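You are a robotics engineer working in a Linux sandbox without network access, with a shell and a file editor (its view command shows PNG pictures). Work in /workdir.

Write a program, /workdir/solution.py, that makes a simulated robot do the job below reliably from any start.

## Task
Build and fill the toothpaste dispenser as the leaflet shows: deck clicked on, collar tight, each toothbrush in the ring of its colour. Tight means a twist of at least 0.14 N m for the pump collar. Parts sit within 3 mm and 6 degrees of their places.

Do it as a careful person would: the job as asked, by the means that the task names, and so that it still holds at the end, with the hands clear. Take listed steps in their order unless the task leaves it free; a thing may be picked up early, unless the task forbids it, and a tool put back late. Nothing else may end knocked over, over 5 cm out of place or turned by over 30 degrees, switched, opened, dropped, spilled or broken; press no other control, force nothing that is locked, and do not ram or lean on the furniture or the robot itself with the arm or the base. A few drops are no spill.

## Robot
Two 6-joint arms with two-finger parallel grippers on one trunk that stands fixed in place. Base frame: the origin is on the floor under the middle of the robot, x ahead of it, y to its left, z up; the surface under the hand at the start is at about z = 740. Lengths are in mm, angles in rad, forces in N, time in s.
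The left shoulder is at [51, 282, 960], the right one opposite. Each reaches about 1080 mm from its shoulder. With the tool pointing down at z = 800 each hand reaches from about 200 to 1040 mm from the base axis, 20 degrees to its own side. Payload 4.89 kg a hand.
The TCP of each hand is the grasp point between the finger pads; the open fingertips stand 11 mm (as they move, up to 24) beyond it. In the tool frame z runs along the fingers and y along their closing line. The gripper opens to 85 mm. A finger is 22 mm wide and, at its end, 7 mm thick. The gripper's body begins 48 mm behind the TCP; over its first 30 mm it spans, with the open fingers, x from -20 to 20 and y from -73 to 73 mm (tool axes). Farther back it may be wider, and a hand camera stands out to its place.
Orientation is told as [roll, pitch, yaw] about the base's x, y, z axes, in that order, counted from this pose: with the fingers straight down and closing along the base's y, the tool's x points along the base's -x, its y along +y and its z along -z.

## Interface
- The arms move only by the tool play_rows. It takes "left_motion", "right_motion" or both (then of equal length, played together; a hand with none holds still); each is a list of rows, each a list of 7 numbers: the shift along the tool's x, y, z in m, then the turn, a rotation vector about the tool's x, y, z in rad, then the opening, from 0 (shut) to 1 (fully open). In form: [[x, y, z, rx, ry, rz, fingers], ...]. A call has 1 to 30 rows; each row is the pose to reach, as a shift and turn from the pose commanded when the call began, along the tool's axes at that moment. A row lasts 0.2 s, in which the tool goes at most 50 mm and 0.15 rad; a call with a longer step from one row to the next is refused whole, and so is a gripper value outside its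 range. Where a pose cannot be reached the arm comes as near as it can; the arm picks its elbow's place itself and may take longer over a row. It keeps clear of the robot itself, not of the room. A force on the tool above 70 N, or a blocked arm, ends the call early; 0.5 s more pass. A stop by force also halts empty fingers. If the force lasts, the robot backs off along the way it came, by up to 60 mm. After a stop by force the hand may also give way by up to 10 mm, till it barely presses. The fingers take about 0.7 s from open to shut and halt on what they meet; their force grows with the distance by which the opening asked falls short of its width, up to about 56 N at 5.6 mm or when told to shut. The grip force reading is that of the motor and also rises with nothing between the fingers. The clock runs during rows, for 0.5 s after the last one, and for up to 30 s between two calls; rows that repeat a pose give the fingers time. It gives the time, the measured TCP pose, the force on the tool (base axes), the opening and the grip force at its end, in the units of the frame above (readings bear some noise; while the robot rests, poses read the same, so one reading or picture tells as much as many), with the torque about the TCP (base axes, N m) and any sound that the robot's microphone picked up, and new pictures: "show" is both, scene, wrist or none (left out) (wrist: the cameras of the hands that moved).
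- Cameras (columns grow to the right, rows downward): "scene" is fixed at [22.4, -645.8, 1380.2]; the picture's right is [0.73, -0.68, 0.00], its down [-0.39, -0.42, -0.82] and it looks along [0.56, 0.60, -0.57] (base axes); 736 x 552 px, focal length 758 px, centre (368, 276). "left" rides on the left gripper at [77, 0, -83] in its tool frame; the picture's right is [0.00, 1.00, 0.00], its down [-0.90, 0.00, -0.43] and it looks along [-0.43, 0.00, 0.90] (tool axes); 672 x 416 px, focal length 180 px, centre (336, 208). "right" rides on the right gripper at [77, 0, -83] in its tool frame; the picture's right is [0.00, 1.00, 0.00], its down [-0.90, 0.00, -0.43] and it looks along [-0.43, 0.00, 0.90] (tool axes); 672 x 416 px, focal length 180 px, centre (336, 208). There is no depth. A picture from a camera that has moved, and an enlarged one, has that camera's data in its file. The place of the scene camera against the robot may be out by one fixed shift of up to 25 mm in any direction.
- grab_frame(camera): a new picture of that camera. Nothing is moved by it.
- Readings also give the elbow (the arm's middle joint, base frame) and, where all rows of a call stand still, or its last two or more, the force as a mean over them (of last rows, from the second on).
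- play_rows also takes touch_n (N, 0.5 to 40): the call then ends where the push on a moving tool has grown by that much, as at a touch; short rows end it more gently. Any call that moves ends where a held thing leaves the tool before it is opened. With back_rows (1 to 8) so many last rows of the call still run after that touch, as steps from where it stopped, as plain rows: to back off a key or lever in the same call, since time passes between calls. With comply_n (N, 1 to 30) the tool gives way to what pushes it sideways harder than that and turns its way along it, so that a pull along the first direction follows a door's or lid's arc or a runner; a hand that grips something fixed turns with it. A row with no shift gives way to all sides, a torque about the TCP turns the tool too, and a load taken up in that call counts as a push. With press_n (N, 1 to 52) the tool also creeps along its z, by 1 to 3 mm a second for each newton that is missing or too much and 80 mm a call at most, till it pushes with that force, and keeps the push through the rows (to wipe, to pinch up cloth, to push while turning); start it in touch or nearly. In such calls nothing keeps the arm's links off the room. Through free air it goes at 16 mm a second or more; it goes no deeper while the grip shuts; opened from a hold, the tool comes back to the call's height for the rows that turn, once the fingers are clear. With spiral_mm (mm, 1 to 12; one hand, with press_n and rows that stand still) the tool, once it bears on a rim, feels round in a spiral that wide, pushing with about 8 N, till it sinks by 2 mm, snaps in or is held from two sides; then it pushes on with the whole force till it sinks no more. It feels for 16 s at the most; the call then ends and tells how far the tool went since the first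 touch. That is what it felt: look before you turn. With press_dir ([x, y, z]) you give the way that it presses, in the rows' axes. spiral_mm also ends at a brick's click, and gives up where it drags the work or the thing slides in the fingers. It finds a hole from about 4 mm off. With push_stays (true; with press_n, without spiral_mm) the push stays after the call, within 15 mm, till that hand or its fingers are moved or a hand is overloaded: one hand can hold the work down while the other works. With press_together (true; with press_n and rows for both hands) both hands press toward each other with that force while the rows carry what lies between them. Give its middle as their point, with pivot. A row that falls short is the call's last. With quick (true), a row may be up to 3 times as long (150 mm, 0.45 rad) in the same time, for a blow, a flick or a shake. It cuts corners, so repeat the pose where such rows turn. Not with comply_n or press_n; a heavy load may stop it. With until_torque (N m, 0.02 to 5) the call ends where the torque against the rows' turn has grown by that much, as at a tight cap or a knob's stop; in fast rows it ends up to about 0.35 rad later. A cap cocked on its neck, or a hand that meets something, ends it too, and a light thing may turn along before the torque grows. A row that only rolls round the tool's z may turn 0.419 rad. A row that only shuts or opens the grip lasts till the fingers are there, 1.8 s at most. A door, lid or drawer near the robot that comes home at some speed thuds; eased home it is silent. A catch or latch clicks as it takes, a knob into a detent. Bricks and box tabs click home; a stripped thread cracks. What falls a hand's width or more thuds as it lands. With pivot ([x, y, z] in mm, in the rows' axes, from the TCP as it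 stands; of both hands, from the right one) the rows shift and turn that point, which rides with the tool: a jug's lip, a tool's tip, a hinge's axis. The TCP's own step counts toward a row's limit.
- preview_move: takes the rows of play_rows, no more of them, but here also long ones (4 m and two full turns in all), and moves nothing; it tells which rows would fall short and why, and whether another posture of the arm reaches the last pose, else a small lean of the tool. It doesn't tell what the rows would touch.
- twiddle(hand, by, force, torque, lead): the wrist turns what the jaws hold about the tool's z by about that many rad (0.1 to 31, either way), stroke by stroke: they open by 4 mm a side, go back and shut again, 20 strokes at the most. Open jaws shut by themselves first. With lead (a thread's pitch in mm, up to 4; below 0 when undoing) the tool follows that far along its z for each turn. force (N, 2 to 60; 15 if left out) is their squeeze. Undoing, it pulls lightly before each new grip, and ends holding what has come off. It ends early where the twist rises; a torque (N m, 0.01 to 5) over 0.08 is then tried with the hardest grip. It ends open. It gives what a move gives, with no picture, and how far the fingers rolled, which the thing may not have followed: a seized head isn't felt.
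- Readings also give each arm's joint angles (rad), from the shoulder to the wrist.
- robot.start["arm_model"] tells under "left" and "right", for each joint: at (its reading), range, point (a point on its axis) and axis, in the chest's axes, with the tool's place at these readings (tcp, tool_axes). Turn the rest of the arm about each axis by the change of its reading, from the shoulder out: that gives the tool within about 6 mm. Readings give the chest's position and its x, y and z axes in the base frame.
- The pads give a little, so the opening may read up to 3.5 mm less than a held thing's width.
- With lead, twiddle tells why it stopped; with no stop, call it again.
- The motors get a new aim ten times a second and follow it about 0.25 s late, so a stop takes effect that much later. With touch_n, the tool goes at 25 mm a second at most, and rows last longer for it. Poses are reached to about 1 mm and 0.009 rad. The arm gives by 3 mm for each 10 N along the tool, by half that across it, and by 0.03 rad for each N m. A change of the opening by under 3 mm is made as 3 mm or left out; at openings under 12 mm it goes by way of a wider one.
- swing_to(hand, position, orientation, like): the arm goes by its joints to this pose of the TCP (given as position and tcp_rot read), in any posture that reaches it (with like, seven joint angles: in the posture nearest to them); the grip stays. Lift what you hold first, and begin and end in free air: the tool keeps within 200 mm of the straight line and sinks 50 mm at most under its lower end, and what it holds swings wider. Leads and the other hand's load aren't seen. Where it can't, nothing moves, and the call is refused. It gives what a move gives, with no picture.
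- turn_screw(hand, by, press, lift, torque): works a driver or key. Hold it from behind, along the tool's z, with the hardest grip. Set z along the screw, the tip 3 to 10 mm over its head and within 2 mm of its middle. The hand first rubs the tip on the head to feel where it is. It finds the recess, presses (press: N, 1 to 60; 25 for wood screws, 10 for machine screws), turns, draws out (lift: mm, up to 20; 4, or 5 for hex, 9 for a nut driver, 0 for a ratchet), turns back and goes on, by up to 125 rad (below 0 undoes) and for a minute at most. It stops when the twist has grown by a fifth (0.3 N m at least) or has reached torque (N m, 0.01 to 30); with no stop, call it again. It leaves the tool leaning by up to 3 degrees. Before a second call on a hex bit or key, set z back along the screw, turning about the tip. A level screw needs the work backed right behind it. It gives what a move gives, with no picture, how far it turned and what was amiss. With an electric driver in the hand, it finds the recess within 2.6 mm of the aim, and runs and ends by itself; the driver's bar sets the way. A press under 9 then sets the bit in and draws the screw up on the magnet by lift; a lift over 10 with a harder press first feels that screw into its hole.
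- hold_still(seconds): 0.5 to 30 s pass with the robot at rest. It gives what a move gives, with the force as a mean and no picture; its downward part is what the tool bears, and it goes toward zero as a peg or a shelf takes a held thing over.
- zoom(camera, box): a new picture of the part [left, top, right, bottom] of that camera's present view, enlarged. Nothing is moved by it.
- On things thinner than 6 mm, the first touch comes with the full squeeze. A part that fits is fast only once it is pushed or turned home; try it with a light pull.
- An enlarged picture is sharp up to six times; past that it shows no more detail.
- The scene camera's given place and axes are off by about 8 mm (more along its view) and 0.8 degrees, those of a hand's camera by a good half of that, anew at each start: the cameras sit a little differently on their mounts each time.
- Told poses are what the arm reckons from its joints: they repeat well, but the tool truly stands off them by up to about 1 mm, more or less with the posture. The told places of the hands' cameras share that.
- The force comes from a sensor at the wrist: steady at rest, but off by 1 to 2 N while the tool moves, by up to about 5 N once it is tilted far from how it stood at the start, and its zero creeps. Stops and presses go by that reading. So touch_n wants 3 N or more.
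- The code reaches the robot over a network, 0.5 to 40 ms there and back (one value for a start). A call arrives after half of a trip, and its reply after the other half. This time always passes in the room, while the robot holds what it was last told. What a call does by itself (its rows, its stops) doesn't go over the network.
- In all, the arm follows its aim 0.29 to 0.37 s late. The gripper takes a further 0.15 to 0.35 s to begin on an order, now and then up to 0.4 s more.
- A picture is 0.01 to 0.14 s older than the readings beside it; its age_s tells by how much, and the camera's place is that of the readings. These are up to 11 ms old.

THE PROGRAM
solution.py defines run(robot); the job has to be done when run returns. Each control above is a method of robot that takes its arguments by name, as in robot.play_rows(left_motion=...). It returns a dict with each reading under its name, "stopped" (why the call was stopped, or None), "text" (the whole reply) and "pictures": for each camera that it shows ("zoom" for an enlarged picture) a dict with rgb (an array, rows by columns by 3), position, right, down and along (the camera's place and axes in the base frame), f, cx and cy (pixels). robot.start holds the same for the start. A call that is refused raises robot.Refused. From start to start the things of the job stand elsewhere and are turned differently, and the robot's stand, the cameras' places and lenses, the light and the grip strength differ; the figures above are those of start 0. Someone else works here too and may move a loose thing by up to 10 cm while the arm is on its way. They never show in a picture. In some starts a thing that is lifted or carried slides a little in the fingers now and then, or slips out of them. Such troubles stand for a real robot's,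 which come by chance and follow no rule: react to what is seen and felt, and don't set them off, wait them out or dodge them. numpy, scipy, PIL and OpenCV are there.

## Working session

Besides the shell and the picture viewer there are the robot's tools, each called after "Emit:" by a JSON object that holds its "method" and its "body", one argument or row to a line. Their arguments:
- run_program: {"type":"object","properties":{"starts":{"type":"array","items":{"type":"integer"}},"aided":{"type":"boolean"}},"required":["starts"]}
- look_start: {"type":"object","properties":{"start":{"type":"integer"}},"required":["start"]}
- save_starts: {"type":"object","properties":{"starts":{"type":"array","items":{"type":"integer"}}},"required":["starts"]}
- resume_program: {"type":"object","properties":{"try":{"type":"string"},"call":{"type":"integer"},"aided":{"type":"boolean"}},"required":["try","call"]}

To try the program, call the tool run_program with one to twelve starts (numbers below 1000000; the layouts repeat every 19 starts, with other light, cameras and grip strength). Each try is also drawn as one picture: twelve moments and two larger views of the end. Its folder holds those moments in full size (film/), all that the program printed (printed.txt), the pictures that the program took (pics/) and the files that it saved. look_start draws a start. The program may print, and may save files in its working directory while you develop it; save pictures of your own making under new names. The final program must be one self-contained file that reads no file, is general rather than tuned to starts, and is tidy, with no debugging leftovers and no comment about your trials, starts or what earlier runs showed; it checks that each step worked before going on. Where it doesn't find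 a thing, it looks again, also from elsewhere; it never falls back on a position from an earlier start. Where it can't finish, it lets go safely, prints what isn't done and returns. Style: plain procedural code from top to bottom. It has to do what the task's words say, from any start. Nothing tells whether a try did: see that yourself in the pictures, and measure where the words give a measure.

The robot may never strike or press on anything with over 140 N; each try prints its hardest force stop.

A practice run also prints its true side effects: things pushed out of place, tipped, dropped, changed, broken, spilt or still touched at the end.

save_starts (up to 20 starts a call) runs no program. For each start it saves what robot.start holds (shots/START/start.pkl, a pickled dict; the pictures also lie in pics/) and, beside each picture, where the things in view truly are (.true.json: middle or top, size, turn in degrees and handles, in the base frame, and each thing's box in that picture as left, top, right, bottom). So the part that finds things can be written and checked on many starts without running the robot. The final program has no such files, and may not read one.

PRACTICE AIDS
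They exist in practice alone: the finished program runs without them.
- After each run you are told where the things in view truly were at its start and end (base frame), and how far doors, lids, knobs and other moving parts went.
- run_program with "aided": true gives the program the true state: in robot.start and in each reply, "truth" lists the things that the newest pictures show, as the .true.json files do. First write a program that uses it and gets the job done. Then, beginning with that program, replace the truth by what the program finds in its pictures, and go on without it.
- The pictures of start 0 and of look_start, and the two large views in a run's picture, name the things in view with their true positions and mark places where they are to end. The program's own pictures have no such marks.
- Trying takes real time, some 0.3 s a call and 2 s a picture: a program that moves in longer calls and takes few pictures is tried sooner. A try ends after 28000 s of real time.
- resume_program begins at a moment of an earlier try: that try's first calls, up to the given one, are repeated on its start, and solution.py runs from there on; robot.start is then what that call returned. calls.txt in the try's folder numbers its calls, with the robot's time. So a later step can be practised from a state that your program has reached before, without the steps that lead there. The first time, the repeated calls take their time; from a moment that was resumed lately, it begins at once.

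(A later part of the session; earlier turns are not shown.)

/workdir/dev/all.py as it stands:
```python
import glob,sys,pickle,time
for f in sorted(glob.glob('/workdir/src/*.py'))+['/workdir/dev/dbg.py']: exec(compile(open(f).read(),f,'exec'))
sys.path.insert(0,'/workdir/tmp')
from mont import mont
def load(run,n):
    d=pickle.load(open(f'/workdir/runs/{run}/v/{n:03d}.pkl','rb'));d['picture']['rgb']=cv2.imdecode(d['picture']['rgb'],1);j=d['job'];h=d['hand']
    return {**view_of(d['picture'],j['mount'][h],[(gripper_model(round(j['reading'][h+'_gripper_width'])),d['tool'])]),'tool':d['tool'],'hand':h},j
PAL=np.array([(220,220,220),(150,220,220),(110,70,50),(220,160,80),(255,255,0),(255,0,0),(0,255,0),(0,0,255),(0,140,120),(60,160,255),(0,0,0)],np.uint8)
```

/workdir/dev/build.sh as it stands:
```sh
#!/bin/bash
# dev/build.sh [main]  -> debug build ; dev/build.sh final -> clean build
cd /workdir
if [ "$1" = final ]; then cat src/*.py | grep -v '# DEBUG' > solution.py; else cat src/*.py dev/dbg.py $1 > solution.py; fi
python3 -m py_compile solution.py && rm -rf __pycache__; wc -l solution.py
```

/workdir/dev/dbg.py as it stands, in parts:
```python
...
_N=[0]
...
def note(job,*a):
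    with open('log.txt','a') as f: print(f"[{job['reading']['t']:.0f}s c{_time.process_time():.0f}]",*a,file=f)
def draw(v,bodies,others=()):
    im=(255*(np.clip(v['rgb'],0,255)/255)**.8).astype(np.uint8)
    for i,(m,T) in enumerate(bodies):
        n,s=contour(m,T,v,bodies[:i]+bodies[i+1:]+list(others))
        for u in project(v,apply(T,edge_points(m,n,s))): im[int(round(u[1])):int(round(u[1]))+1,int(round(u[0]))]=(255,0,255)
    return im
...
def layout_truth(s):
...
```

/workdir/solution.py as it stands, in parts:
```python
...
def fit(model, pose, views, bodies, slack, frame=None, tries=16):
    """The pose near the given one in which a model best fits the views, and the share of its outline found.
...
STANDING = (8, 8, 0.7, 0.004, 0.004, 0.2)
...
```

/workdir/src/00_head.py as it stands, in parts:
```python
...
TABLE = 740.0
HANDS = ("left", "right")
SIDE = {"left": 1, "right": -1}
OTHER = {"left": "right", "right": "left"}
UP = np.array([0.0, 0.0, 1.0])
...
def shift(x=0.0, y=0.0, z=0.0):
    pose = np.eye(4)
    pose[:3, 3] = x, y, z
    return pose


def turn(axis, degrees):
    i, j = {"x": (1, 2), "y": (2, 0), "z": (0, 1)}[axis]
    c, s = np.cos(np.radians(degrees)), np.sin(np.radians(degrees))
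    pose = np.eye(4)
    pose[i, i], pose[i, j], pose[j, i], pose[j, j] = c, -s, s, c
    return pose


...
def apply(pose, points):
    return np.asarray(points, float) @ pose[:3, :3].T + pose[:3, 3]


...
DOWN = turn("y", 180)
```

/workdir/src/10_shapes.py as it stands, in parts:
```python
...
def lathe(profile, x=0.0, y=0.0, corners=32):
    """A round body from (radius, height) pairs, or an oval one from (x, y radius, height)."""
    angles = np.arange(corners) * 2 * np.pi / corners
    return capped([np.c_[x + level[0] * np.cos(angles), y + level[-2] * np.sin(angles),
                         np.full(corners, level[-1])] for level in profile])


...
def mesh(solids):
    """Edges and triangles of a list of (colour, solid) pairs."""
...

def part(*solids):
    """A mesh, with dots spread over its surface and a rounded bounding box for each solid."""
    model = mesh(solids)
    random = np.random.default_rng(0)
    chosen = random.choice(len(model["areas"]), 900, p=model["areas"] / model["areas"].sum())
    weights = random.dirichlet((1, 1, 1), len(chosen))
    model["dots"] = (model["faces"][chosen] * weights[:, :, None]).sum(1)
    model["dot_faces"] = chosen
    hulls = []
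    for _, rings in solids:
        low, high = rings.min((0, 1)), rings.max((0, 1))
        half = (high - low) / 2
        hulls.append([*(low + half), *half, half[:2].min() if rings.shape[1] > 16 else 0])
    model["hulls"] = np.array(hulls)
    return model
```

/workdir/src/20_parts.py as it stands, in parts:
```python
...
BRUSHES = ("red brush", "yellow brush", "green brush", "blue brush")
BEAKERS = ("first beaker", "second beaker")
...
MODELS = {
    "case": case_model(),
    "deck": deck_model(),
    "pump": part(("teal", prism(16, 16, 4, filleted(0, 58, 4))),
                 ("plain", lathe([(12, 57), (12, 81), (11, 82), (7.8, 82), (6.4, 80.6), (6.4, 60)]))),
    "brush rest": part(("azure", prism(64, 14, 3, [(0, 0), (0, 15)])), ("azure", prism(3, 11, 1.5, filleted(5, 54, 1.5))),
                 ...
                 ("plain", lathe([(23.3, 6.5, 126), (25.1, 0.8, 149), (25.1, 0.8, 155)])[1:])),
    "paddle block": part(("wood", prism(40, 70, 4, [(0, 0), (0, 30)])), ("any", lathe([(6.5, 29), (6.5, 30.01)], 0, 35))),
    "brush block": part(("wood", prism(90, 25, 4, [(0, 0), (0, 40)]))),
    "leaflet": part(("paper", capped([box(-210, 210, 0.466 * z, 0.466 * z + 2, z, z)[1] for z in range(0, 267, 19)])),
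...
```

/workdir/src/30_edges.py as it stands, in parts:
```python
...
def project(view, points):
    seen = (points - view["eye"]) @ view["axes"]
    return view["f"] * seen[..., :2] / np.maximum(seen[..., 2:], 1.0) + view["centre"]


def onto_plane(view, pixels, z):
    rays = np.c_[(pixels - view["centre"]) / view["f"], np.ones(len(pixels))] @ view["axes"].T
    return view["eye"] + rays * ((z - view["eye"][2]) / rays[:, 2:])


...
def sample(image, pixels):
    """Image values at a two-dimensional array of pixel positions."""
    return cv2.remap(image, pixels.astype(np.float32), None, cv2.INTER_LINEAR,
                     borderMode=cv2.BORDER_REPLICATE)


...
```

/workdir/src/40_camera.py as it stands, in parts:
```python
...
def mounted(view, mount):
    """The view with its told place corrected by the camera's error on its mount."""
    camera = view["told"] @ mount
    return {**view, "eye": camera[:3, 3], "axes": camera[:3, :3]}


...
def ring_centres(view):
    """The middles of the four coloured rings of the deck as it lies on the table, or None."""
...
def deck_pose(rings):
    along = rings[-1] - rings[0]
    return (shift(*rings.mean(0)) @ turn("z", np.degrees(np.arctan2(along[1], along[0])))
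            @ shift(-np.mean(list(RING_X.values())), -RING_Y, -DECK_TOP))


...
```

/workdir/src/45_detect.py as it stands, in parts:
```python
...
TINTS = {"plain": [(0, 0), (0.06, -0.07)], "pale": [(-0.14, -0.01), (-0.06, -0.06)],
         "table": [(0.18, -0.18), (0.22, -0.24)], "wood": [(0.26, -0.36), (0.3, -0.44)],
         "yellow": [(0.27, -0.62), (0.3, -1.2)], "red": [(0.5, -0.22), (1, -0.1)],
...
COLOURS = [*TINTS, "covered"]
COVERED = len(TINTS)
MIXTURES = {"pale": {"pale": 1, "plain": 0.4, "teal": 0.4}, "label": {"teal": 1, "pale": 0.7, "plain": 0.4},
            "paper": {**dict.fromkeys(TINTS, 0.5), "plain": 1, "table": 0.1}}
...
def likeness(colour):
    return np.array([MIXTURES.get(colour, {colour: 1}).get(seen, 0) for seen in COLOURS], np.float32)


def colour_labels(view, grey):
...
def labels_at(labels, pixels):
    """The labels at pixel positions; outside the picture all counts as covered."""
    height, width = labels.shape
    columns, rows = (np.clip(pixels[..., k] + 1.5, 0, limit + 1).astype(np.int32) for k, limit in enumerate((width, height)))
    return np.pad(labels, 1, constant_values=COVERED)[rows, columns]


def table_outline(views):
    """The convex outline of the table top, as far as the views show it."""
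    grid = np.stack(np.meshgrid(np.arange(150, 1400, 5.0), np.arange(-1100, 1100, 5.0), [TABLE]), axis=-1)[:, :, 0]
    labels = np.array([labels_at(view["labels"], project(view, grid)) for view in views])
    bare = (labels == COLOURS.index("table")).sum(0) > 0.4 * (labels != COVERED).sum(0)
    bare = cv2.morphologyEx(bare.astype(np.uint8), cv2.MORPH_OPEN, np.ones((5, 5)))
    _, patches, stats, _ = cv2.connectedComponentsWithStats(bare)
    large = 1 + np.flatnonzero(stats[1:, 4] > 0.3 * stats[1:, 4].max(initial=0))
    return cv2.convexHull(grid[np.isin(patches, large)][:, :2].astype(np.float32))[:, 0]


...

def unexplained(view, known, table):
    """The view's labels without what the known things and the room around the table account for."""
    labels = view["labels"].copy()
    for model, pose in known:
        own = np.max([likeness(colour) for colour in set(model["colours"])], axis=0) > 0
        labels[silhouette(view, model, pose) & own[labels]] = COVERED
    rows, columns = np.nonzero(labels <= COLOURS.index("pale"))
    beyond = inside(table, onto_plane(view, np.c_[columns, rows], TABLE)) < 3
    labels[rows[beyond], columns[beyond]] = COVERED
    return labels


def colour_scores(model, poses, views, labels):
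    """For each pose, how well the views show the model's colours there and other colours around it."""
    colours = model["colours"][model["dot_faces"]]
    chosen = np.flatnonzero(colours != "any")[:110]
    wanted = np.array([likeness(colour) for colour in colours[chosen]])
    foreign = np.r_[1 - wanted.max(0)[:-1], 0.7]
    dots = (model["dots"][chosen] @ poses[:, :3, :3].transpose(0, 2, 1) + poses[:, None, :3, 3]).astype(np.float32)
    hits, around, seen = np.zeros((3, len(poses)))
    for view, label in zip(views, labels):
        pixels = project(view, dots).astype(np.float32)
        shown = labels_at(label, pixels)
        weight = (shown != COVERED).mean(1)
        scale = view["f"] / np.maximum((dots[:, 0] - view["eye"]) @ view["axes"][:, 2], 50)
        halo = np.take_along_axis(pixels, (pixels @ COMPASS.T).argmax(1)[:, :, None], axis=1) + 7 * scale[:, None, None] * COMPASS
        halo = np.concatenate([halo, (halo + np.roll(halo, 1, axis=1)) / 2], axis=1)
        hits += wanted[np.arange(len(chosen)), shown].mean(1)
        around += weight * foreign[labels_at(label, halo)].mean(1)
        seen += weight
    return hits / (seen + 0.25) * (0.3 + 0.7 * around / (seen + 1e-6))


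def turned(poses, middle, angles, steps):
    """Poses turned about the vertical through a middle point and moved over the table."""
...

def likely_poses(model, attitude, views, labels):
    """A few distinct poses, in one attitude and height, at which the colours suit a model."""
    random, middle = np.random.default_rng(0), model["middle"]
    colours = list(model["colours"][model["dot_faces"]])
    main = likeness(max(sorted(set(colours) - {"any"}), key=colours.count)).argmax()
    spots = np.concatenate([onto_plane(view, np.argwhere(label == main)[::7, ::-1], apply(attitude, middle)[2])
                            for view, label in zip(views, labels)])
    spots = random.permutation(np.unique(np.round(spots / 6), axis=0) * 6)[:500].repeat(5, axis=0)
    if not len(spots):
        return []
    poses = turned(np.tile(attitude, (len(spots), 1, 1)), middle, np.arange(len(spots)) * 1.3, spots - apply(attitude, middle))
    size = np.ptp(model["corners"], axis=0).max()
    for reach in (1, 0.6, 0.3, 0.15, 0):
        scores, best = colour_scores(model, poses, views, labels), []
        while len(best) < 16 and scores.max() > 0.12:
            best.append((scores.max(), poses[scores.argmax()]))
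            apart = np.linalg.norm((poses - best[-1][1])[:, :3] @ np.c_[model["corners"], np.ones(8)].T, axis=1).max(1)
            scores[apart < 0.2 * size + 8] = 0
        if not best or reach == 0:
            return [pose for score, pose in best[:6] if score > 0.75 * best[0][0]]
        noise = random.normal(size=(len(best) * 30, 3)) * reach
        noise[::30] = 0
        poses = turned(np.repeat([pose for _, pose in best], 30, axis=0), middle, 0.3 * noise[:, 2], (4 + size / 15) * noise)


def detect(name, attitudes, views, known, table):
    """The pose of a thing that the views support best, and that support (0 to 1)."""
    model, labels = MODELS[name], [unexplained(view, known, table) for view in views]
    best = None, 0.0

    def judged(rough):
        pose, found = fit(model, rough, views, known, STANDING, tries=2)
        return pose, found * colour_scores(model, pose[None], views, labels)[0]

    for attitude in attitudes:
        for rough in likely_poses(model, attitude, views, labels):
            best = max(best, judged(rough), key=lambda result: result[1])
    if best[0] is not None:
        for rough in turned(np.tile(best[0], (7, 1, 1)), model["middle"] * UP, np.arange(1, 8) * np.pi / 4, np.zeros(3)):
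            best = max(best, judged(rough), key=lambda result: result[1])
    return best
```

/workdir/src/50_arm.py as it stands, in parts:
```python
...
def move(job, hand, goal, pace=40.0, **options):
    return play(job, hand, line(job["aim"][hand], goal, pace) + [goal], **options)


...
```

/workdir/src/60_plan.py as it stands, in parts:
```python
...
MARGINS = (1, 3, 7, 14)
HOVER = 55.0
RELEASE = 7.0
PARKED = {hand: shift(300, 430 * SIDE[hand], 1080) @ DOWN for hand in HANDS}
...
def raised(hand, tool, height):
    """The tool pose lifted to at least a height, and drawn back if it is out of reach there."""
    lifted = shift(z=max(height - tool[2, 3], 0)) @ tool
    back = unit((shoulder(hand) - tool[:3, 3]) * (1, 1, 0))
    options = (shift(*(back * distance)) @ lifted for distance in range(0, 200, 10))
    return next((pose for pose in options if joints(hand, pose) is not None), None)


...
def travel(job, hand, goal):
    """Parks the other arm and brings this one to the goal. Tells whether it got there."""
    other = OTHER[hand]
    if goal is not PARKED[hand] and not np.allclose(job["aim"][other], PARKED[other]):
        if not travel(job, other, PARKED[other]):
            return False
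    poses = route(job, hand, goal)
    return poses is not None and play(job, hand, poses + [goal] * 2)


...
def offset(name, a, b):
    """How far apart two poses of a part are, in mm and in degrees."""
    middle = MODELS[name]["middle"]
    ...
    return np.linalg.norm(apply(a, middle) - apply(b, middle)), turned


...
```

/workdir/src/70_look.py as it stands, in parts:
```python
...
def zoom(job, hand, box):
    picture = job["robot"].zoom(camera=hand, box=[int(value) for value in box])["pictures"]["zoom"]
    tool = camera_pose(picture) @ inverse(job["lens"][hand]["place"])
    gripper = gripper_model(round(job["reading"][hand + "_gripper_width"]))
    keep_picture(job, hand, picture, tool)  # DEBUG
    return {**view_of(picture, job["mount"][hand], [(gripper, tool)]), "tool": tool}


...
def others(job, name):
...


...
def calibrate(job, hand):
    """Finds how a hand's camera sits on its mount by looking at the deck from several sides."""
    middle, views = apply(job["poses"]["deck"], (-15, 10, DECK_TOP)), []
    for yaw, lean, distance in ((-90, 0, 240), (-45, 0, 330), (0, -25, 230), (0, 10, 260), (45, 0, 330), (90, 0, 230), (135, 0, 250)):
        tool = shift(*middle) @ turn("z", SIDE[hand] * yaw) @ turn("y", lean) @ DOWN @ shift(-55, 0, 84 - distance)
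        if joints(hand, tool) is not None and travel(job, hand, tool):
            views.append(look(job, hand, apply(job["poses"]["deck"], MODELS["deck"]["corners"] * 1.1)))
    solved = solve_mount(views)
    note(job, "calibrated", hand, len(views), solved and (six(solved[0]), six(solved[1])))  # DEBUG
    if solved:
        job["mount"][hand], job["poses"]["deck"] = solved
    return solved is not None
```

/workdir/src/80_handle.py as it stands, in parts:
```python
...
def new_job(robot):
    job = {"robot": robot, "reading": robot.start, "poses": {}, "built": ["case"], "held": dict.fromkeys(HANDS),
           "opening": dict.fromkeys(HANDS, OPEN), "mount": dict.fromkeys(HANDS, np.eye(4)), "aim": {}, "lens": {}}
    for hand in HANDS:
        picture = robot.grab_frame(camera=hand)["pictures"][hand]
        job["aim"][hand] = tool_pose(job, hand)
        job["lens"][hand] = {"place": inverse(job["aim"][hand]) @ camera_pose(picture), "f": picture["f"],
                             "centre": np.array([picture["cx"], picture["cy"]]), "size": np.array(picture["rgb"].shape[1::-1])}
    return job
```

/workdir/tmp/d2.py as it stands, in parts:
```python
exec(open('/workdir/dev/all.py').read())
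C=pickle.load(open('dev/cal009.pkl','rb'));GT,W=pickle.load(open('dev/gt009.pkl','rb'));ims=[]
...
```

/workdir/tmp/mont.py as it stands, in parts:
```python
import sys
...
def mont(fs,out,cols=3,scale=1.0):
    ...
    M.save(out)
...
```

View /workdir/tmp/o.png

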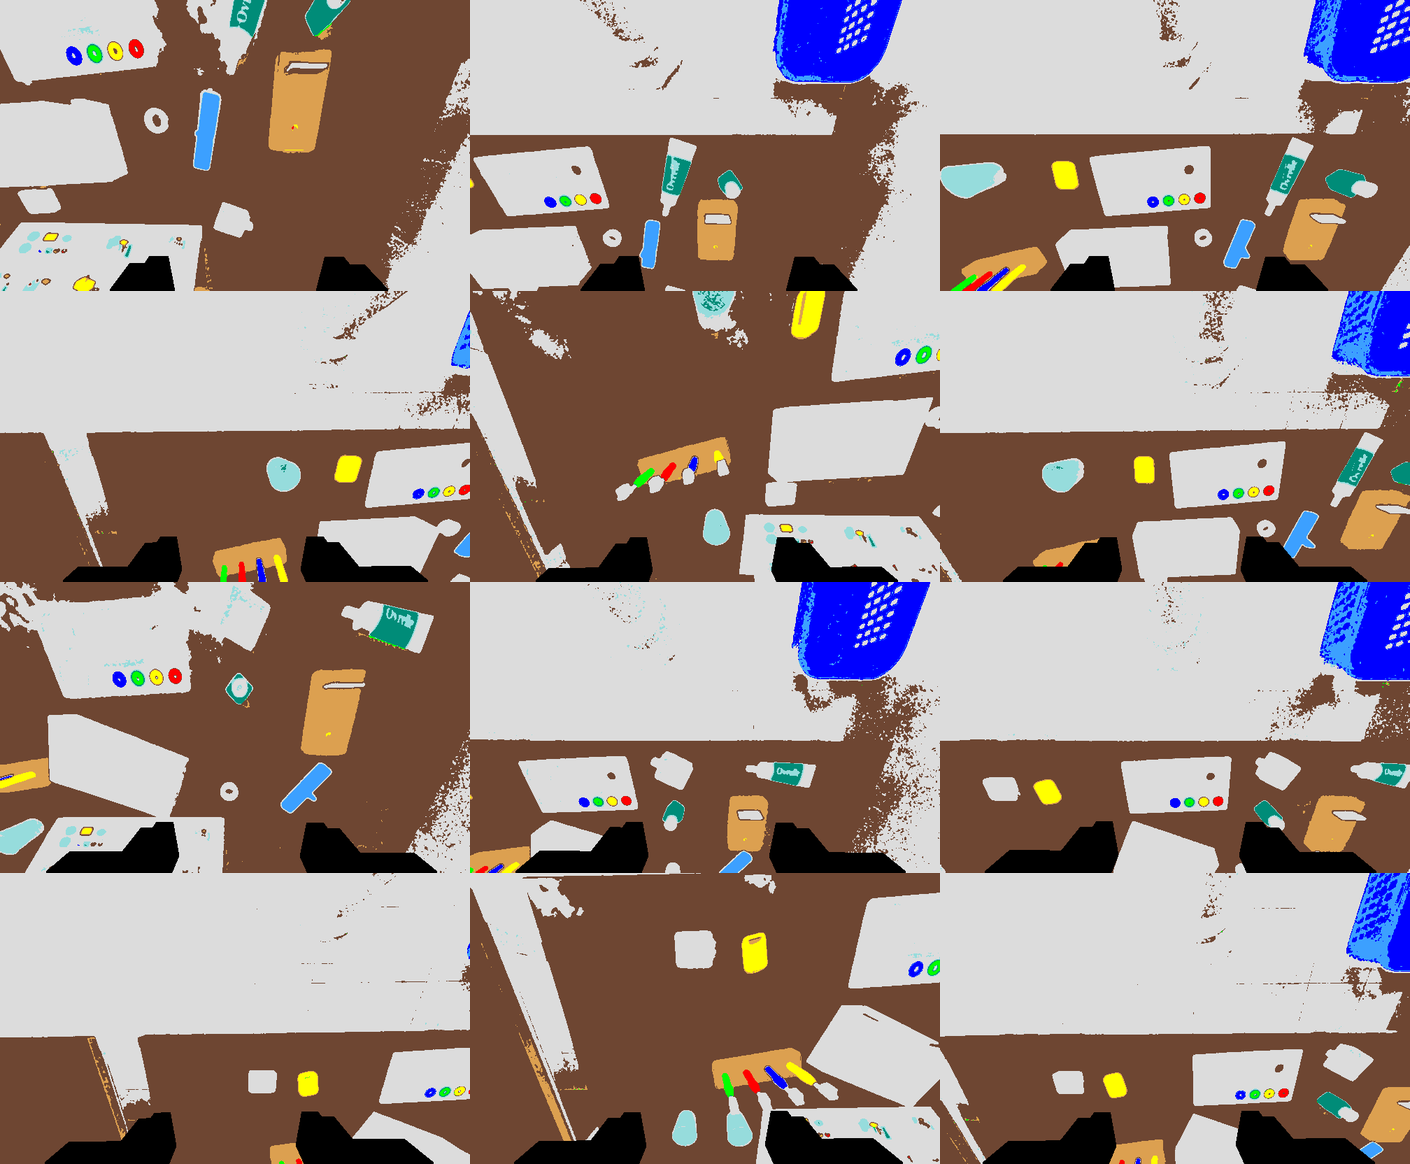

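```bash
cd /workdir && python3 - <<'E'
import re
s=open('src/10_shapes.py').read()
s=s[:s.index('def part(')]+'''def part(*solids):
    """A mesh, with its outermost corners and with dots spread over its surface."""
    model = mesh(solids)
    random = np.random.default_rng(0)
    chosen = random.choice(len(model["areas"]), 900, p=model["areas"] / model["areas"].sum())
    weights = random.dirichlet((1, 1, 1), len(chosen))
    vertices = model["faces"].reshape(-1, 3)
    return {**model, "dots": (model["faces"][chosen] * weights[:, :, None]).sum(1), "dot_colours": model["colours"][chosen],
            "extremes": np.unique(vertices[(vertices @ random.normal(size=(3, 80))).argmax(0)], axis=0)}

'''
open('src/10_shapes.py','w').write(s)
s=open('src/45_detect.py').read()
s=s.replace('''"table": [(0.18, -0.18), (0.22, -0.24)], "wood": [(0.26, -0.36), (0.3, -0.44)],''','''"room": [(0.09, -0.19), (0.14, -0.3)],
         "table": [(0.15, -0.13), (0.21, -0.23)], "wood": [(0.26, -0.36), (0.3, -0.44)],''')
s=s.replace('''MIXTURES = {"pale"''','''MIXTURES = {"plain": {"plain": 1, "room": 0.6, "pale": 0.4},
            "pale"''')
i=s.index('def table_outline');j=s.index('def unexplained')
s=s[:i]+'''def table_limits(views):
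    """The nearest and the farthest corner of the table top, as far as the views show it."""
    xs, ys = np.arange(150, 1400, 5.0), np.arange(-1100, 1100, 5.0)
    grid = np.stack(np.meshgrid(xs, ys, [TABLE]), axis=-1)[:, :, 0]
    labels = np.array([labels_at(view["labels"], project(view, grid)) for view in views])
    bare = (labels == COLOURS.index("table")).sum(0) > 0.4 * (labels != COVERED).sum(0)
    return np.transpose([values[bare.sum(k) > 0.3 * bare.sum(k).max()][[0, -1]] for k, values in enumerate((xs, ys))])


def inside(limits, points):
    """How far points lie within the edges of the table."""
    return np.minimum(points[..., :2] - limits[0], limits[1] - points[..., :2]).min(-1)


'''+s[j:]
s=s.replace('labels <= COLOURS.index("pale")','labels <= COLOURS.index("room")')
s=s.replace('''    colours = model["colours"][model["dot_faces"]]
    chosen = np.flatnonzero(colours != "any")[:110]
    wanted = np.array([likeness(colour) for colour in colours[chosen]])''','''    chosen = np.flatnonzero(model["dot_colours"] != "any")[:90]
    wanted = np.array([likeness(colour) for colour in model["dot_colours"][chosen]])''')
s=s.replace('''    dots = (model["dots"][chosen] @ poses[:, :3, :3].transpose(0, 2, 1) + poses[:, None, :3, 3]).astype(np.float32)
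''','''    dots = np.r_[model["dots"][chosen], model["extremes"]] @ poses[:, :3, :3].transpose(0, 2, 1) + poses[:, None, :3, 3]
''').replace("shown = labels_at(label, pixels)\n","shown, pixels = labels_at(label, pixels[:, :len(chosen)]), pixels[:, len(chosen):]\n")
i=s.index('def likely_poses');j=s.index("    size = np.ptp")
s=s[:i]+'''def coloured_spots(colour, height, views, labels, random):
    """Places at a height where the views show a colour, with small patches not crowded out by large ones."""
    spots = [np.zeros((0, 3))]
    for view, label in zip(views, labels):
        _, patches, stats, _ = cv2.connectedComponentsWithStats(cv2.erode((label == colour).astype(np.uint8), None))
        pixels = np.argwhere(patches > 0)
        share = stats[patches[patches > 0], 4] ** -0.5
        spots.append(onto_plane(view, pixels[random.random(len(pixels)) < share, ::-1], height))
    spots = np.concatenate(spots)
    shown = np.array([labels_at(label, project(view, spots)) for view, label in zip(views, labels)])
    return random.permutation(spots[(shown == COLOURS.index("table")).sum(0) <= 0.5 * (shown != COVERED).sum(0)])


def likely_poses(model, attitude, views, labels):
    """A few distinct poses, in one attitude and height, at which the colours suit a model."""
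    random, middle, colours = np.random.default_rng(0), model["middle"], list(model["dot_colours"])
    main = likeness(max(sorted(set(colours) - {"any"}), key=colours.count)).argmax()
    spots = coloured_spots(main, apply(attitude, middle)[2], views, labels, random)
    if not len(spots):
        return []
    poses = turned(np.tile(attitude, (2000, 1, 1)), middle, random.uniform(0, 2 * np.pi, 2000),
                   np.resize(spots, (2000, 3)) - apply(attitude, middle))
'''+s[j:]
i=s.index('def detect(')
s=s[:i]+'''def detect(model, guesses, attitudes, views, known, table):
    """The best supported pose of a thing, near a guess or anywhere in one of the attitudes, and its support (0 to 1)."""
    labels = [unexplained(view, known, table) for view in views]

    def best_of(poses, tries):
        fits = [fit(model, pose, views, known, STANDING, tries=tries) for pose in poses]
        return max(((pose, found * colour_scores(model, pose[None], views, labels)[0]) for pose, found in fits),
                   key=lambda result: result[1])

    rough = [*guesses, *[pose for attitude in attitudes for pose in likely_poses(model, attitude, views, labels)]]
    if not rough:
        return None, 0.0
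    pose, _ = best_of([best_of(rough, 2)[0]], 10)
    pose, _ = best_of(turned(np.tile(pose, (8, 1, 1)), model["middle"] * UP, np.arange(8) * np.pi / 4, np.zeros(3)), 2)
    return best_of([pose], 6)

'''
open('src/45_detect.py','w').write(s)

s=open('src/70_look.py').read()
s=s.replace('''[(gripper, tool)]), "tool": tool}''','''[(gripper, tool)]), "hand": hand}''')
s=s.replace('''        job["mount"][hand], job["poses"]["deck"] = solved
''','''        job["mount"][hand], job["poses"]["deck"] = solved
        plate = apply(solved[1], MODELS["deck"]["dots"])
        greys = np.concatenate([sample(view["rgb"], project(mounted(view, solved[0]), plate)[None])[0] for view in views])
        job["grey"][hand] = np.median(greys / (greys[:, 1:2] + 1e-6), axis=0)
''')
s+='''
def overview(job, hand, x, y):
    """A wide view from high above a place, or from as near to it as the hand gets. Gives a list of one or none."""
    tool = raised(hand, shift(x, y, LOOKOUT) @ DOWN, LOOKOUT)
    return [zoom(job, hand, job["lens"][hand]["size"][[0, 1, 0, 1]] * (1 / 6, 0, 5 / 6, 2 / 3))] if travel(job, hand, tool) else []


def find_deck(job):
    """Looks over the table until the coloured rings of the deck are seen."""
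    for (x, y), hand in itertools.product(((520, 40), (680, 100), (520, 300), (720, 350)), HANDS):
        for view in overview(job, hand, x, SIDE[hand] * y):
            if (rings := ring_centres(view)) is not None:
                job["poses"]["deck"] = deck_pose(rings)
                return True
    return False


def survey(job, aside=0.0):
    """Views of the whole table."""
    x, y = job["hub"] + aside
    views = [view for hand in HANDS[::-1] for ahead, out in ((60, 110), (290, 110), (290, 370), (60, 370))
             for view in overview(job, hand, x + ahead, y + SIDE[hand] * out)]
    return [{**view, "labels": colour_labels(view, job["grey"][view["hand"]])} for view in views]

'''
open('src/70_look.py','w').write(s)
s=open('src/60_plan.py').read()
s=s.replace("HOVER = 55.0","HOVER = 55.0\nLOOKOUT = 1070.0").replace("range(0, 200, 10)","range(0, 400, 10)")
s=s.replace('''    other = OTHER[hand]
''','''    other = OTHER[hand]
    if goal is None:
        return False
''')
open('src/60_plan.py','w').write(s)
s=open('src/80_handle.py').read().replace('"lens": {}}','"lens": {}, "grey": {}}')
open('src/80_handle.py','w').write(s)
E
cat > dev/main3.py <<'E'

def run(robot):
    job=new_job(robot)
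    for h in HANDS: move(job,h,raised(h,job['aim'][h],LOOKOUT))
    find_deck(job)
    for h in HANDS: calibrate(job,h)
    job['hub']=job['poses']['deck'][:2,3]
    note(job,'first survey pic',_N[0]+1)
    V=survey(job)
    note(job,len(V),table_limits(V))
E
dev/build.sh dev/main3.py; python3 - <<'E'
import pickle,glob,numpy as np
for h in('left','right'):
    P=np.array([pickle.load(open(f,'rb'))[h+'_position'] for f in glob.glob('/workdir/shots/*/start.pkl')]);print(h,P.min(0),P.max(0))
E
```

```text
1227 solution.py
left [472.3   5.  998.3] [ 637.1  284.8 1106.1]
right [ 440.5 -568.8 1001.3] [ 698.7 -175.3 1094.6]
```

Emit:
{"method": "run_program", "body": {
  "starts": [2,7,9,13,14,16],
  "aided": true
}}

```text
start 2: the program ran to its end; ended at 113 s after 57 calls; force stops 0; side effects: none; picture: runs/013_start2/film.png
truly, at the start (base frame, mm): dispenser case middle [777.0, -165.0, 771.0], turned -97.0 degrees; brush rest middle [984.0, 40.0, 767.0], turned 56.0 degrees; paste pump middle [632.0, 351.0, 781.0], turned 151.0 degrees; push paddle middle [709.0, 263.0, 772.0], turned -99.0 degrees; floss drawer middle [761.0, 18.0, 755.0], turned -93.0 degrees; mint toothpaste middle [651.0, 84.0, 753.0], turned -11.0 degrees; red toothbrush middle [814.0, -427.0, 837.0], turned -72.0 degrees; yellow toothbrush middle [786.0, -342.0, 837.0], turned -72.0 degrees; green toothbrush middle [828.0, -470.0, 837.0], turned -72.0 degrees; blue toothbrush middle [800.0, -385.0, 837.0], turned -72.0 degrees; small beaker middle [850.0, -596.0, 779.0], turned -15.0 degrees; small beaker middle [688.0, -471.0, 779.0], turned 66.0 degrees; soap holder middle [562.0, -434.0, 748.0], turned 17.0 degrees; amber soap middle [659.0, -387.0,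 752.0], turned -26.0 degrees; top deck middle [606.0, -143.0, 756.0], turned -93.0 degrees; pump collar middle [554.0, 68.0, 748.0], turned -39.0 degrees
truly, at the end (base frame, mm): dispenser case middle [777.0, -165.0, 771.0], turned -97.0 degrees; brush rest middle [984.0, 40.0, 767.0], turned 56.0 degrees; paste pump middle [632.0, 351.0, 781.0], turned 151.0 degrees; push paddle middle [709.0, 263.0, 772.0], turned -99.0 degrees; floss drawer middle [761.0, 18.0, 755.0], turned -93.0 degrees; mint toothpaste middle [651.0, 84.0, 753.0], turned -11.0 degrees; red toothbrush middle [814.0, -427.0, 837.0], turned -72.0 degrees; yellow toothbrush middle [786.0, -342.0, 837.0], turned -72.0 degrees; green toothbrush middle [828.0, -470.0, 837.0], turned -72.0 degrees; blue toothbrush middle [800.0, -385.0, 837.0], turned -72.0 degrees; small beaker middle [850.0, -596.0, 779.0], turned -15.0 degrees; small beaker middle [688.0, -471.0, 779.0], turned 66.0 degrees; soap holder middle [562.0, -434.0, 748.0], turned 17.0 degrees; amber soap middle [659.0, -387.0, 752.0], turned -26.0 degrees; top deck middle [606.0, -143.0, 756.0], turned -93.0 degrees; pump collar middle [554.0, 68.0, 748.0], turned -39.0 degrees

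start 7: the program ran to its end; ended at 111 s after 56 calls; force stops 0; side effects: none; picture: runs/013_start7/film.png
truly, at the start (base frame, mm): dispenser case middle [757.0, 11.0, 771.0], turned -112.0 degrees; brush rest middle [811.0, 406.0, 767.0], turned 144.0 degrees; paste pump middle [615.0, 252.0, 781.0], turned 48.0 degrees; push paddle middle [610.0, 425.0, 772.0], turned -90.0 degrees; floss drawer middle [512.0, 249.0, 755.0], turned -26.0 degrees; mint toothpaste middle [521.0, 490.0, 753.0], turned 172.0 degrees; red toothbrush middle [779.0, -265.0, 837.0], turned -81.0 degrees; yellow toothbrush middle [764.0, -176.0, 837.0], turned -81.0 degrees; green toothbrush middle [786.0, -309.0, 837.0], turned -81.0 degrees; blue toothbrush middle [772.0, -220.0, 837.0], turned -81.0 degrees; small beaker middle [917.0, -400.0, 779.0], turned 161.0 degrees; small beaker middle [920.0, -275.0, 779.0], turned 178.0 degrees; soap holder middle [563.0, -368.0, 748.0], turned -90.0 degrees; amber soap middle [569.0, -261.0, 752.0], turned -168.0 degrees; top deck middle [556.0, 39.0, 756.0], turned -87.0 degrees; pump collar middle [817.0, 231.0, 748.0], turned 152.0 degrees
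truly, at the end (base frame, mm): dispenser case middle [757.0, 11.0, 771.0], turned -112.0 degrees; brush rest middle [811.0, 406.0, 767.0], turned 144.0 degrees; paste pump middle [615.0, 252.0, 781.0], turned 48.0 degrees; push paddle middle [610.0, 425.0, 772.0], turned -90.0 degrees; floss drawer middle [512.0, 249.0, 755.0], turned -26.0 degrees; mint toothpaste middle [521.0, 490.0, 753.0], turned 172.0 degrees; red toothbrush middle [779.0, -265.0, 837.0], turned -81.0 degrees; yellow toothbrush middle [764.0, -176.0, 837.0], turned -81.0 degrees; green toothbrush middle [786.0, -309.0, 837.0], turned -81.0 degrees; blue toothbrush middle [772.0, -220.0, 837.0], turned -81.0 degrees; small beaker middle [917.0, -400.0, 779.0], turned 161.0 degrees; small beaker middle [920.0, -275.0, 779.0], turned 178.0 degrees; soap holder middle [563.0, -368.0, 748.0], turned -90.0 degrees; amber soap middle [569.0, -261.0, 752.0], turned -168.0 degrees; top deck middle [556.0, 39.0, 756.0], turned -87.0 degrees; pump collar middle [817.0, 231.0, 748.0], turned 152.0 degrees

start 9: the program ran to its end; ended at 103 s after 53 calls; force stops 0; side effects: none; picture: runs/013_start9/film.png
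truly, at the start (base frame, mm): dispenser case middle [773.0, -212.0, 771.0], turned 79.0 degrees; brush rest middle [898.0, -21.0, 767.0], turned 85.0 degrees; paste pump middle [906.0, 262.0, 781.0], turned 28.0 degrees; push paddle middle [566.0, 259.0, 772.0], turned -107.0 degrees; floss drawer middle [703.0, 103.0, 755.0], turned -58.0 degrees; mint toothpaste middle [872.0, 111.0, 753.0], turned 96.0 degrees; red toothbrush middle [872.0, -488.0, 837.0], turned -86.0 degrees; yellow toothbrush middle [866.0, -399.0, 837.0], turned -86.0 degrees; green toothbrush middle [875.0, -533.0, 837.0], turned -86.0 degrees; blue toothbrush middle [869.0, -444.0, 837.0], turned -86.0 degrees; small beaker middle [802.0, -614.0, 779.0], turned 150.0 degrees; small beaker middle [712.0, -503.0, 779.0], turned 12.0 degrees; soap holder middle [571.0, -468.0, 748.0], turned -34.0 degrees; amber soap middle [676.0, -573.0, 752.0], turned 176.0 degrees; top deck middle [601.0, -192.0, 756.0], turned -90.0 degrees; pump collar middle [668.0, -23.0, 748.0], turned -97.0 degrees
truly, at the end (base frame, mm): dispenser case middle [773.0, -212.0, 771.0], turned 79.0 degrees; brush rest middle [898.0, -21.0, 767.0], turned 85.0 degrees; paste pump middle [906.0, 262.0, 781.0], turned 28.0 degrees; push paddle middle [566.0, 259.0, 772.0], turned -107.0 degrees; floss drawer middle [703.0, 103.0, 755.0], turned -58.0 degrees; mint toothpaste middle [872.0, 111.0, 753.0], turned 96.0 degrees; red toothbrush middle [872.0, -488.0, 837.0], turned -86.0 degrees; yellow toothbrush middle [866.0, -399.0, 837.0], turned -86.0 degrees; green toothbrush middle [875.0, -533.0, 837.0], turned -86.0 degrees; blue toothbrush middle [869.0, -444.0, 837.0], turned -86.0 degrees; small beaker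 middle [802.0, -614.0, 779.0], turned 150.0 degrees; small beaker middle [712.0, -503.0, 779.0], turned 12.0 degrees; soap holder middle [571.0, -468.0, 748.0], turned -34.0 degrees; amber soap middle [676.0, -573.0, 752.0], turned 176.0 degrees; top deck middle [601.0, -192.0, 756.0], turned -90.0 degrees; pump collar middle [668.0, -23.0, 748.0], turned -97.0 degrees

start 13: the program ran to its end; ended at 112 s after 57 calls; force stops 0; side effects: none; picture: runs/013_start13/film.png
truly, at the start (base frame, mm): dispenser case middle [762.0, -46.0, 771.0], turned 87.0 degrees; brush rest middle [564.0, 145.0, 767.0], turned 13.0 degrees; paste pump middle [787.0, 300.0, 781.0], turned 38.0 degrees; push paddle middle [597.0, 407.0, 772.0], turned -101.0 degrees; floss drawer middle [729.0, 209.0, 755.0], turned -73.0 degrees; mint toothpaste middle [574.0, 223.0, 753.0], turned -157.0 degrees; red toothbrush middle [806.0, -321.0, 837.0], turned -91.0 degrees; yellow toothbrush middle [809.0, -231.0, 837.0], turned -92.0 degrees; green toothbrush middle [805.0, -366.0, 837.0], turned -92.0 degrees; blue toothbrush middle [807.0, -276.0, 837.0], turned -91.0 degrees; small beaker middle [616.0, -225.0, 779.0], turned -74.0 degrees; small beaker middle [733.0, -315.0, 779.0], turned -75.0 degrees; soap holder middle [897.0, -365.0, 748.0], turned -117.0 degrees; amber soap middle [840.0, -476.0, 752.0], turned 97.0 degrees; top deck middle [591.0, -30.0, 756.0], turned -96.0 degrees; pump collar middle [802.0, 130.0, 748.0], turned -91.0 degrees
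truly, at the end (base frame, mm): dispenser case middle [762.0, -46.0, 771.0], turned 87.0 degrees; brush rest middle [564.0, 145.0, 767.0], turned 13.0 degrees; paste pump middle [787.0, 300.0, 781.0], turned 38.0 degrees; push paddle middle [597.0, 407.0, 772.0], turned -101.0 degrees; floss drawer middle [729.0, 209.0, 755.0], turned -73.0 degrees; mint toothpaste middle [574.0, 223.0, 753.0], turned -157.0 degrees; red toothbrush middle [806.0, -321.0, 837.0], turned -91.0 degrees; yellow toothbrush middle [809.0, -231.0, 837.0], turned -92.0 degrees; green toothbrush middle [805.0, -366.0, 837.0], turned -92.0 degrees; blue toothbrush middle [807.0, -276.0, 837.0], turned -91.0 degrees; small beaker middle [616.0, -225.0, 779.0], turned -74.0 degrees; small beaker middle [733.0, -315.0, 779.0], turned -75.0 degrees; soap holder middle [897.0, -365.0, 748.0], turned -117.0 degrees; amber soap middle [840.0, -476.0, 752.0], turned 97.0 degrees; top deck middle [591.0, -30.0, 756.0], turned -96.0 degrees; pump collar middle [802.0, 130.0, 748.0], turned -91.0 degrees

start 14: the program ran to its end; ended at 106 s after 55 calls; force stops 0; side effects: none; picture: runs/013_start14/film.png
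truly, at the start (base frame, mm): dispenser case middle [665.0, -69.0, 771.0], turned 93.0 degrees; brush rest middle [712.0, 227.0, 767.0], turned -95.0 degrees; paste pump middle [805.0, 117.0, 781.0], turned 36.0 degrees; push paddle middle [528.0, 203.0, 772.0], turned -87.0 degrees; floss drawer middle [496.0, 41.0, 755.0], turned -6.0 degrees; mint toothpaste middle [648.0, 132.0, 753.0], turned -65.0 degrees; red toothbrush middle [749.0, -334.0, 837.0], turned -71.0 degrees; yellow toothbrush middle [719.0, -249.0, 837.0], turned -71.0 degrees; green toothbrush middle [764.0, -377.0, 837.0], turned -71.0 degrees; blue toothbrush middle [734.0, -292.0, 837.0], turned -71.0 degrees; small beaker middle [528.0, -325.0, 779.0], turned -73.0 degrees; small beaker middle [492.0, -495.0, 779.0], turned -81.0 degrees; soap holder middle [605.0, -427.0, 748.0], turned -140.0 degrees; amber soap middle [645.0, -577.0, 752.0], turned 132.0 degrees; top deck middle [503.0, -144.0, 756.0], turned -94.0 degrees; pump collar middle [455.0, 195.0, 748.0], turned 117.0 degrees
truly, at the end (base frame, mm): dispenser case middle [665.0, -69.0, 771.0], turned 93.0 degrees; brush rest middle [712.0, 227.0, 767.0], turned -95.0 degrees; paste pump middle [805.0, 117.0, 781.0], turned 36.0 degrees; push paddle middle [528.0, 203.0, 772.0], turned -87.0 degrees; floss drawer middle [496.0, 41.0, 755.0], turned -6.0 degrees; mint toothpaste middle [648.0, 132.0, 753.0], turned -65.0 degrees; red toothbrush middle [749.0, -334.0, 837.0], turned -71.0 degrees; yellow toothbrush middle [719.0, -249.0, 837.0], turned -71.0 degrees; green toothbrush middle [764.0, -377.0, 837.0], turned -71.0 degrees; blue toothbrush middle [734.0, -292.0, 837.0], turned -71.0 degrees; small beaker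 middle [528.0, -325.0, 779.0], turned -73.0 degrees; small beaker middle [492.0, -495.0, 779.0], turned -81.0 degrees; soap holder middle [605.0, -427.0, 748.0], turned -140.0 degrees; amber soap middle [645.0, -577.0, 752.0], turned 132.0 degrees; top deck middle [503.0, -144.0, 756.0], turned -94.0 degrees; pump collar middle [455.0, 195.0, 748.0], turned 117.0 degrees

start 16: the program ran to its end; ended at 106 s after 54 calls; force stops 0; side effects: none; picture: runs/013_start16/film.png
truly, at the start (base frame, mm): dispenser case middle [643.0, -134.0, 771.0], turned 65.0 degrees; brush rest middle [676.0, 44.0, 767.0], turned -169.0 degrees; paste pump middle [413.0, 149.0, 781.0], turned -99.0 degrees; push paddle middle [625.0, 247.0, 772.0], turned -82.0 degrees; floss drawer middle [479.0, 47.0, 755.0], turned -19.0 degrees; mint toothpaste middle [632.0, 149.0, 753.0], turned 102.0 degrees; red toothbrush middle [678.0, -407.0, 837.0], turned -70.0 degrees; yellow toothbrush middle [648.0, -322.0, 837.0], turned -70.0 degrees; green toothbrush middle [693.0, -450.0, 837.0], turned -70.0 degrees; blue toothbrush middle [663.0, -365.0, 837.0], turned -70.0 degrees; small beaker middle [802.0, -479.0, 779.0], turned 4.0 degrees; small beaker middle [560.0, -480.0, 779.0], turned -41.0 degrees; soap holder middle [523.0, -390.0, 748.0], turned 26.0 degrees; amber soap middle [705.0, -564.0, 752.0], turned -118.0 degrees; top deck middle [447.0, -148.0, 756.0], turned -93.0 degrees; pump collar middle [433.0, 215.0, 748.0], turned -7.0 degrees
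truly, at the end (base frame, mm): dispenser case middle [643.0, -134.0, 771.0], turned 65.0 degrees; brush rest middle [676.0, 44.0, 767.0], turned -169.0 degrees; paste pump middle [413.0, 149.0, 781.0], turned -99.0 degrees; push paddle middle [625.0, 247.0, 772.0], turned -82.0 degrees; floss drawer middle [479.0, 47.0, 755.0], turned -19.0 degrees; mint toothpaste middle [632.0, 149.0, 753.0], turned 102.0 degrees; red toothbrush middle [678.0, -407.0, 837.0], turned -70.0 degrees; yellow toothbrush middle [648.0, -322.0, 837.0], turned -70.0 degrees; green toothbrush middle [693.0, -450.0, 837.0], turned -70.0 degrees; blue toothbrush middle [663.0, -365.0, 837.0], turned -70.0 degrees; small beaker middle [802.0, -479.0, 779.0], turned 4.0 degrees; small beaker middle [560.0, -480.0, 779.0], turned -41.0 degrees; soap holder middle [523.0, -390.0, 748.0], turned 26.0 degrees; amber soap middle [705.0, -564.0, 752.0], turned -118.0 degrees; top deck middle [447.0, -148.0, 756.0], turned -93.0 degrees; pump collar middle [433.0, 215.0, 748.0], turned -7.0 degrees
```

```bash
cd /workdir && python3 - <<'E'
s=open('src/45_detect.py').read()
i=s.index('    rough = [*guesses')
s=s[:i]+'''    rough = [pose for attitude in attitudes for pose in likely_poses(model, attitude, views, labels)]
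    if rough:
        pose, _ = best_of([best_of(rough, 2)[0]], 10)
        guesses = [*guesses, *turned(np.tile(pose, (8, 1, 1)), model["middle"] * UP, np.arange(8) * np.pi / 4, np.zeros(3))]
    return best_of([best_of(guesses, 2)[0]], 6) if guesses else (None, 0.0)

'''
open('src/45_detect.py','w').write(s)
s=open('src/20_parts.py').read()
s=s.replace(''', ("any", lathe([(6.5, 29), (6.5, 30.01)], 0, 35))),''','''),''')
s+='''# the blocks in which some parts stand at first, and their possible poses there
HOMES = {"paddle": ("paddle block", [turn("z", yaw) @ shift(0, -45, 4) for yaw in (0, 180)]),
         **{name: ("brush block", [turn("z", yaw) @ shift(45 * k - 67.5, 0, 4) for k in range(4) for yaw in (0, 180)])
            for name in BRUSHES}}

'''
open('src/20_parts.py','w').write(s)
E
sed -i 's/(150,220,220),(110/(150,220,220),(120,130,90),(110/' dev/all.py
cat > tmp/d1.py <<'E'
exec(open('/workdir/dev/all.py').read())
SYM={'pump':90,'brush rest':180,'soap':180,'soap holder':180,'brush block':180,'paddle block':180}
ims=[]
for s in map(int,sys.argv[2:]):
    run=f'013_start{s}';L=open(f'runs/{run}/log.txt').read();n0=int(L.split('first survey pic')[1].split()[0]);G=layout_truth(s);t=time.time()
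    V=[]
    for n in range(n0,len(glob.glob(f'runs/{run}/v/*.pkl'))+1):
        v,j=load(run,n);v['labels']=colour_labels(v,j['grey'][v['hand']]);V.append(v)
    tab=table_limits(V);job={'poses':{'deck':j['poses']['deck']}};out=[]
    for n in ['case','leaflet','paddle block','brush block','paddle',*BRUSHES,*BEAKERS,'tube','pump','brush rest','soap','drawer','soap holder','collar']:
        A=shift(z=753)@turn('x',96.3)@shift(z=-77.5) if n=='tube' else shift(z=740)
        if n in HOMES: T,q=detect(MODELS[n],[job['poses'][HOMES[n][0]]@p for p in HOMES[n][1]],[],V,others(job,n),tab)
        else: T,q=detect(MODELS[n],[],[A],V,others(job,n),tab)
        if T is None: out.append(n.upper()+' none');continue
        job['poses'][n]=T
        if n in G:
            g=G[n] if n not in BEAKERS else min((G[b] for b in BEAKERS),key=lambda g:offset(n,T,g)[0])
            d,a=offset(n,T,g);m=SYM.get(n,360);a=abs((a+m/2)%m-m/2)
            out.append(f'{n[:4]}{q:.2f}'.replace('0.','.')+(f' BAD({d:.0f},{a:.0f})' if d>3 or a>8 else ''))
        else: out.append(f'{n} {q:.2f}')
    print(s,len(V),tab.ravel(),' '.join(out),round(time.time()-t))
    ims+=[draw(V[1],others(job,None)),PAL[unexplained(V[6],others(job,None),tab)]]
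mont(ims,sys.argv[1],2,.8)
E
export OMP_NUM_THREADS=1 OPENBLAS_NUM_THREADS=1; (python3 tmp/d1.py tmp/o.png 2 7 9 > tmp/a.txt & python3 tmp/d1.py tmp/o_a.png 13 14 16 > tmp/b.txt; wait); cat tmp/a.txt tmp/b.txt; grep -h stop runs/013*/log.txt | cut -c1-200
```

```text
2 8 [ 510. -835. 1205.  520.] case.29 leaflet 0.26 padd.35 brus.24 padd.15 red .17 yell.21 gree.20 blue.23 firs.29 seco.21 tube.31 pump.23 brus.29 soap.28 draw.28 soap.30 coll.36 40
7 8 [ 460. -635. 1155.  720.] case.39 leaflet 0.31 padd.35 brus.35 padd.19 red .26 yell.23 gree.26 blue.27 firs.35 seco.36 tube.36 pump.26 brus.32 soap.39 draw.40 soap.51 coll.44 41
9 8 [ 510. -835. 1205.  515.] case.45 leaflet 0.39 padd.45 brus.32 padd.20 red .25 yell.27 gree.24 blue.28 firs.35 BAD(4,0) seco.33 tube.42 pump.39 brus.45 soap.34 draw.45 soap.40 coll.55 41
13 8 [ 460. -685. 1160.  665.] case.30 leaflet 0.27 padd.35 brus.25 padd.15 red .20 yell.22 BAD(3,1) gree.21 blue.24 firs.24 seco.23 tube.33 pump.27 brus.34 soap.31 draw.31 soap.31 BAD(3,0) coll.34 42
14 8 [ 410. -840. 1105.  520.] case.35 leaflet 0.08 padd.23 brus.28 padd.14 red .21 yell.20 gree.27 blue.23 firs.32 seco.31 tube.27 pump.27 brus.27 soap.44 draw.30 soap.44 coll.35 42
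16 8 [ 365. -835. 1060.  515.] case.34 leaflet 0.28 padd.45 brus.26 padd.33 red .24 BAD(5,175) yell.21 gree.27 blue.23 firs.35 BAD(4,0) seco.32 tube.32 pump.29 brus.43 soap.35 draw.39 soap.45 coll.56 43
```

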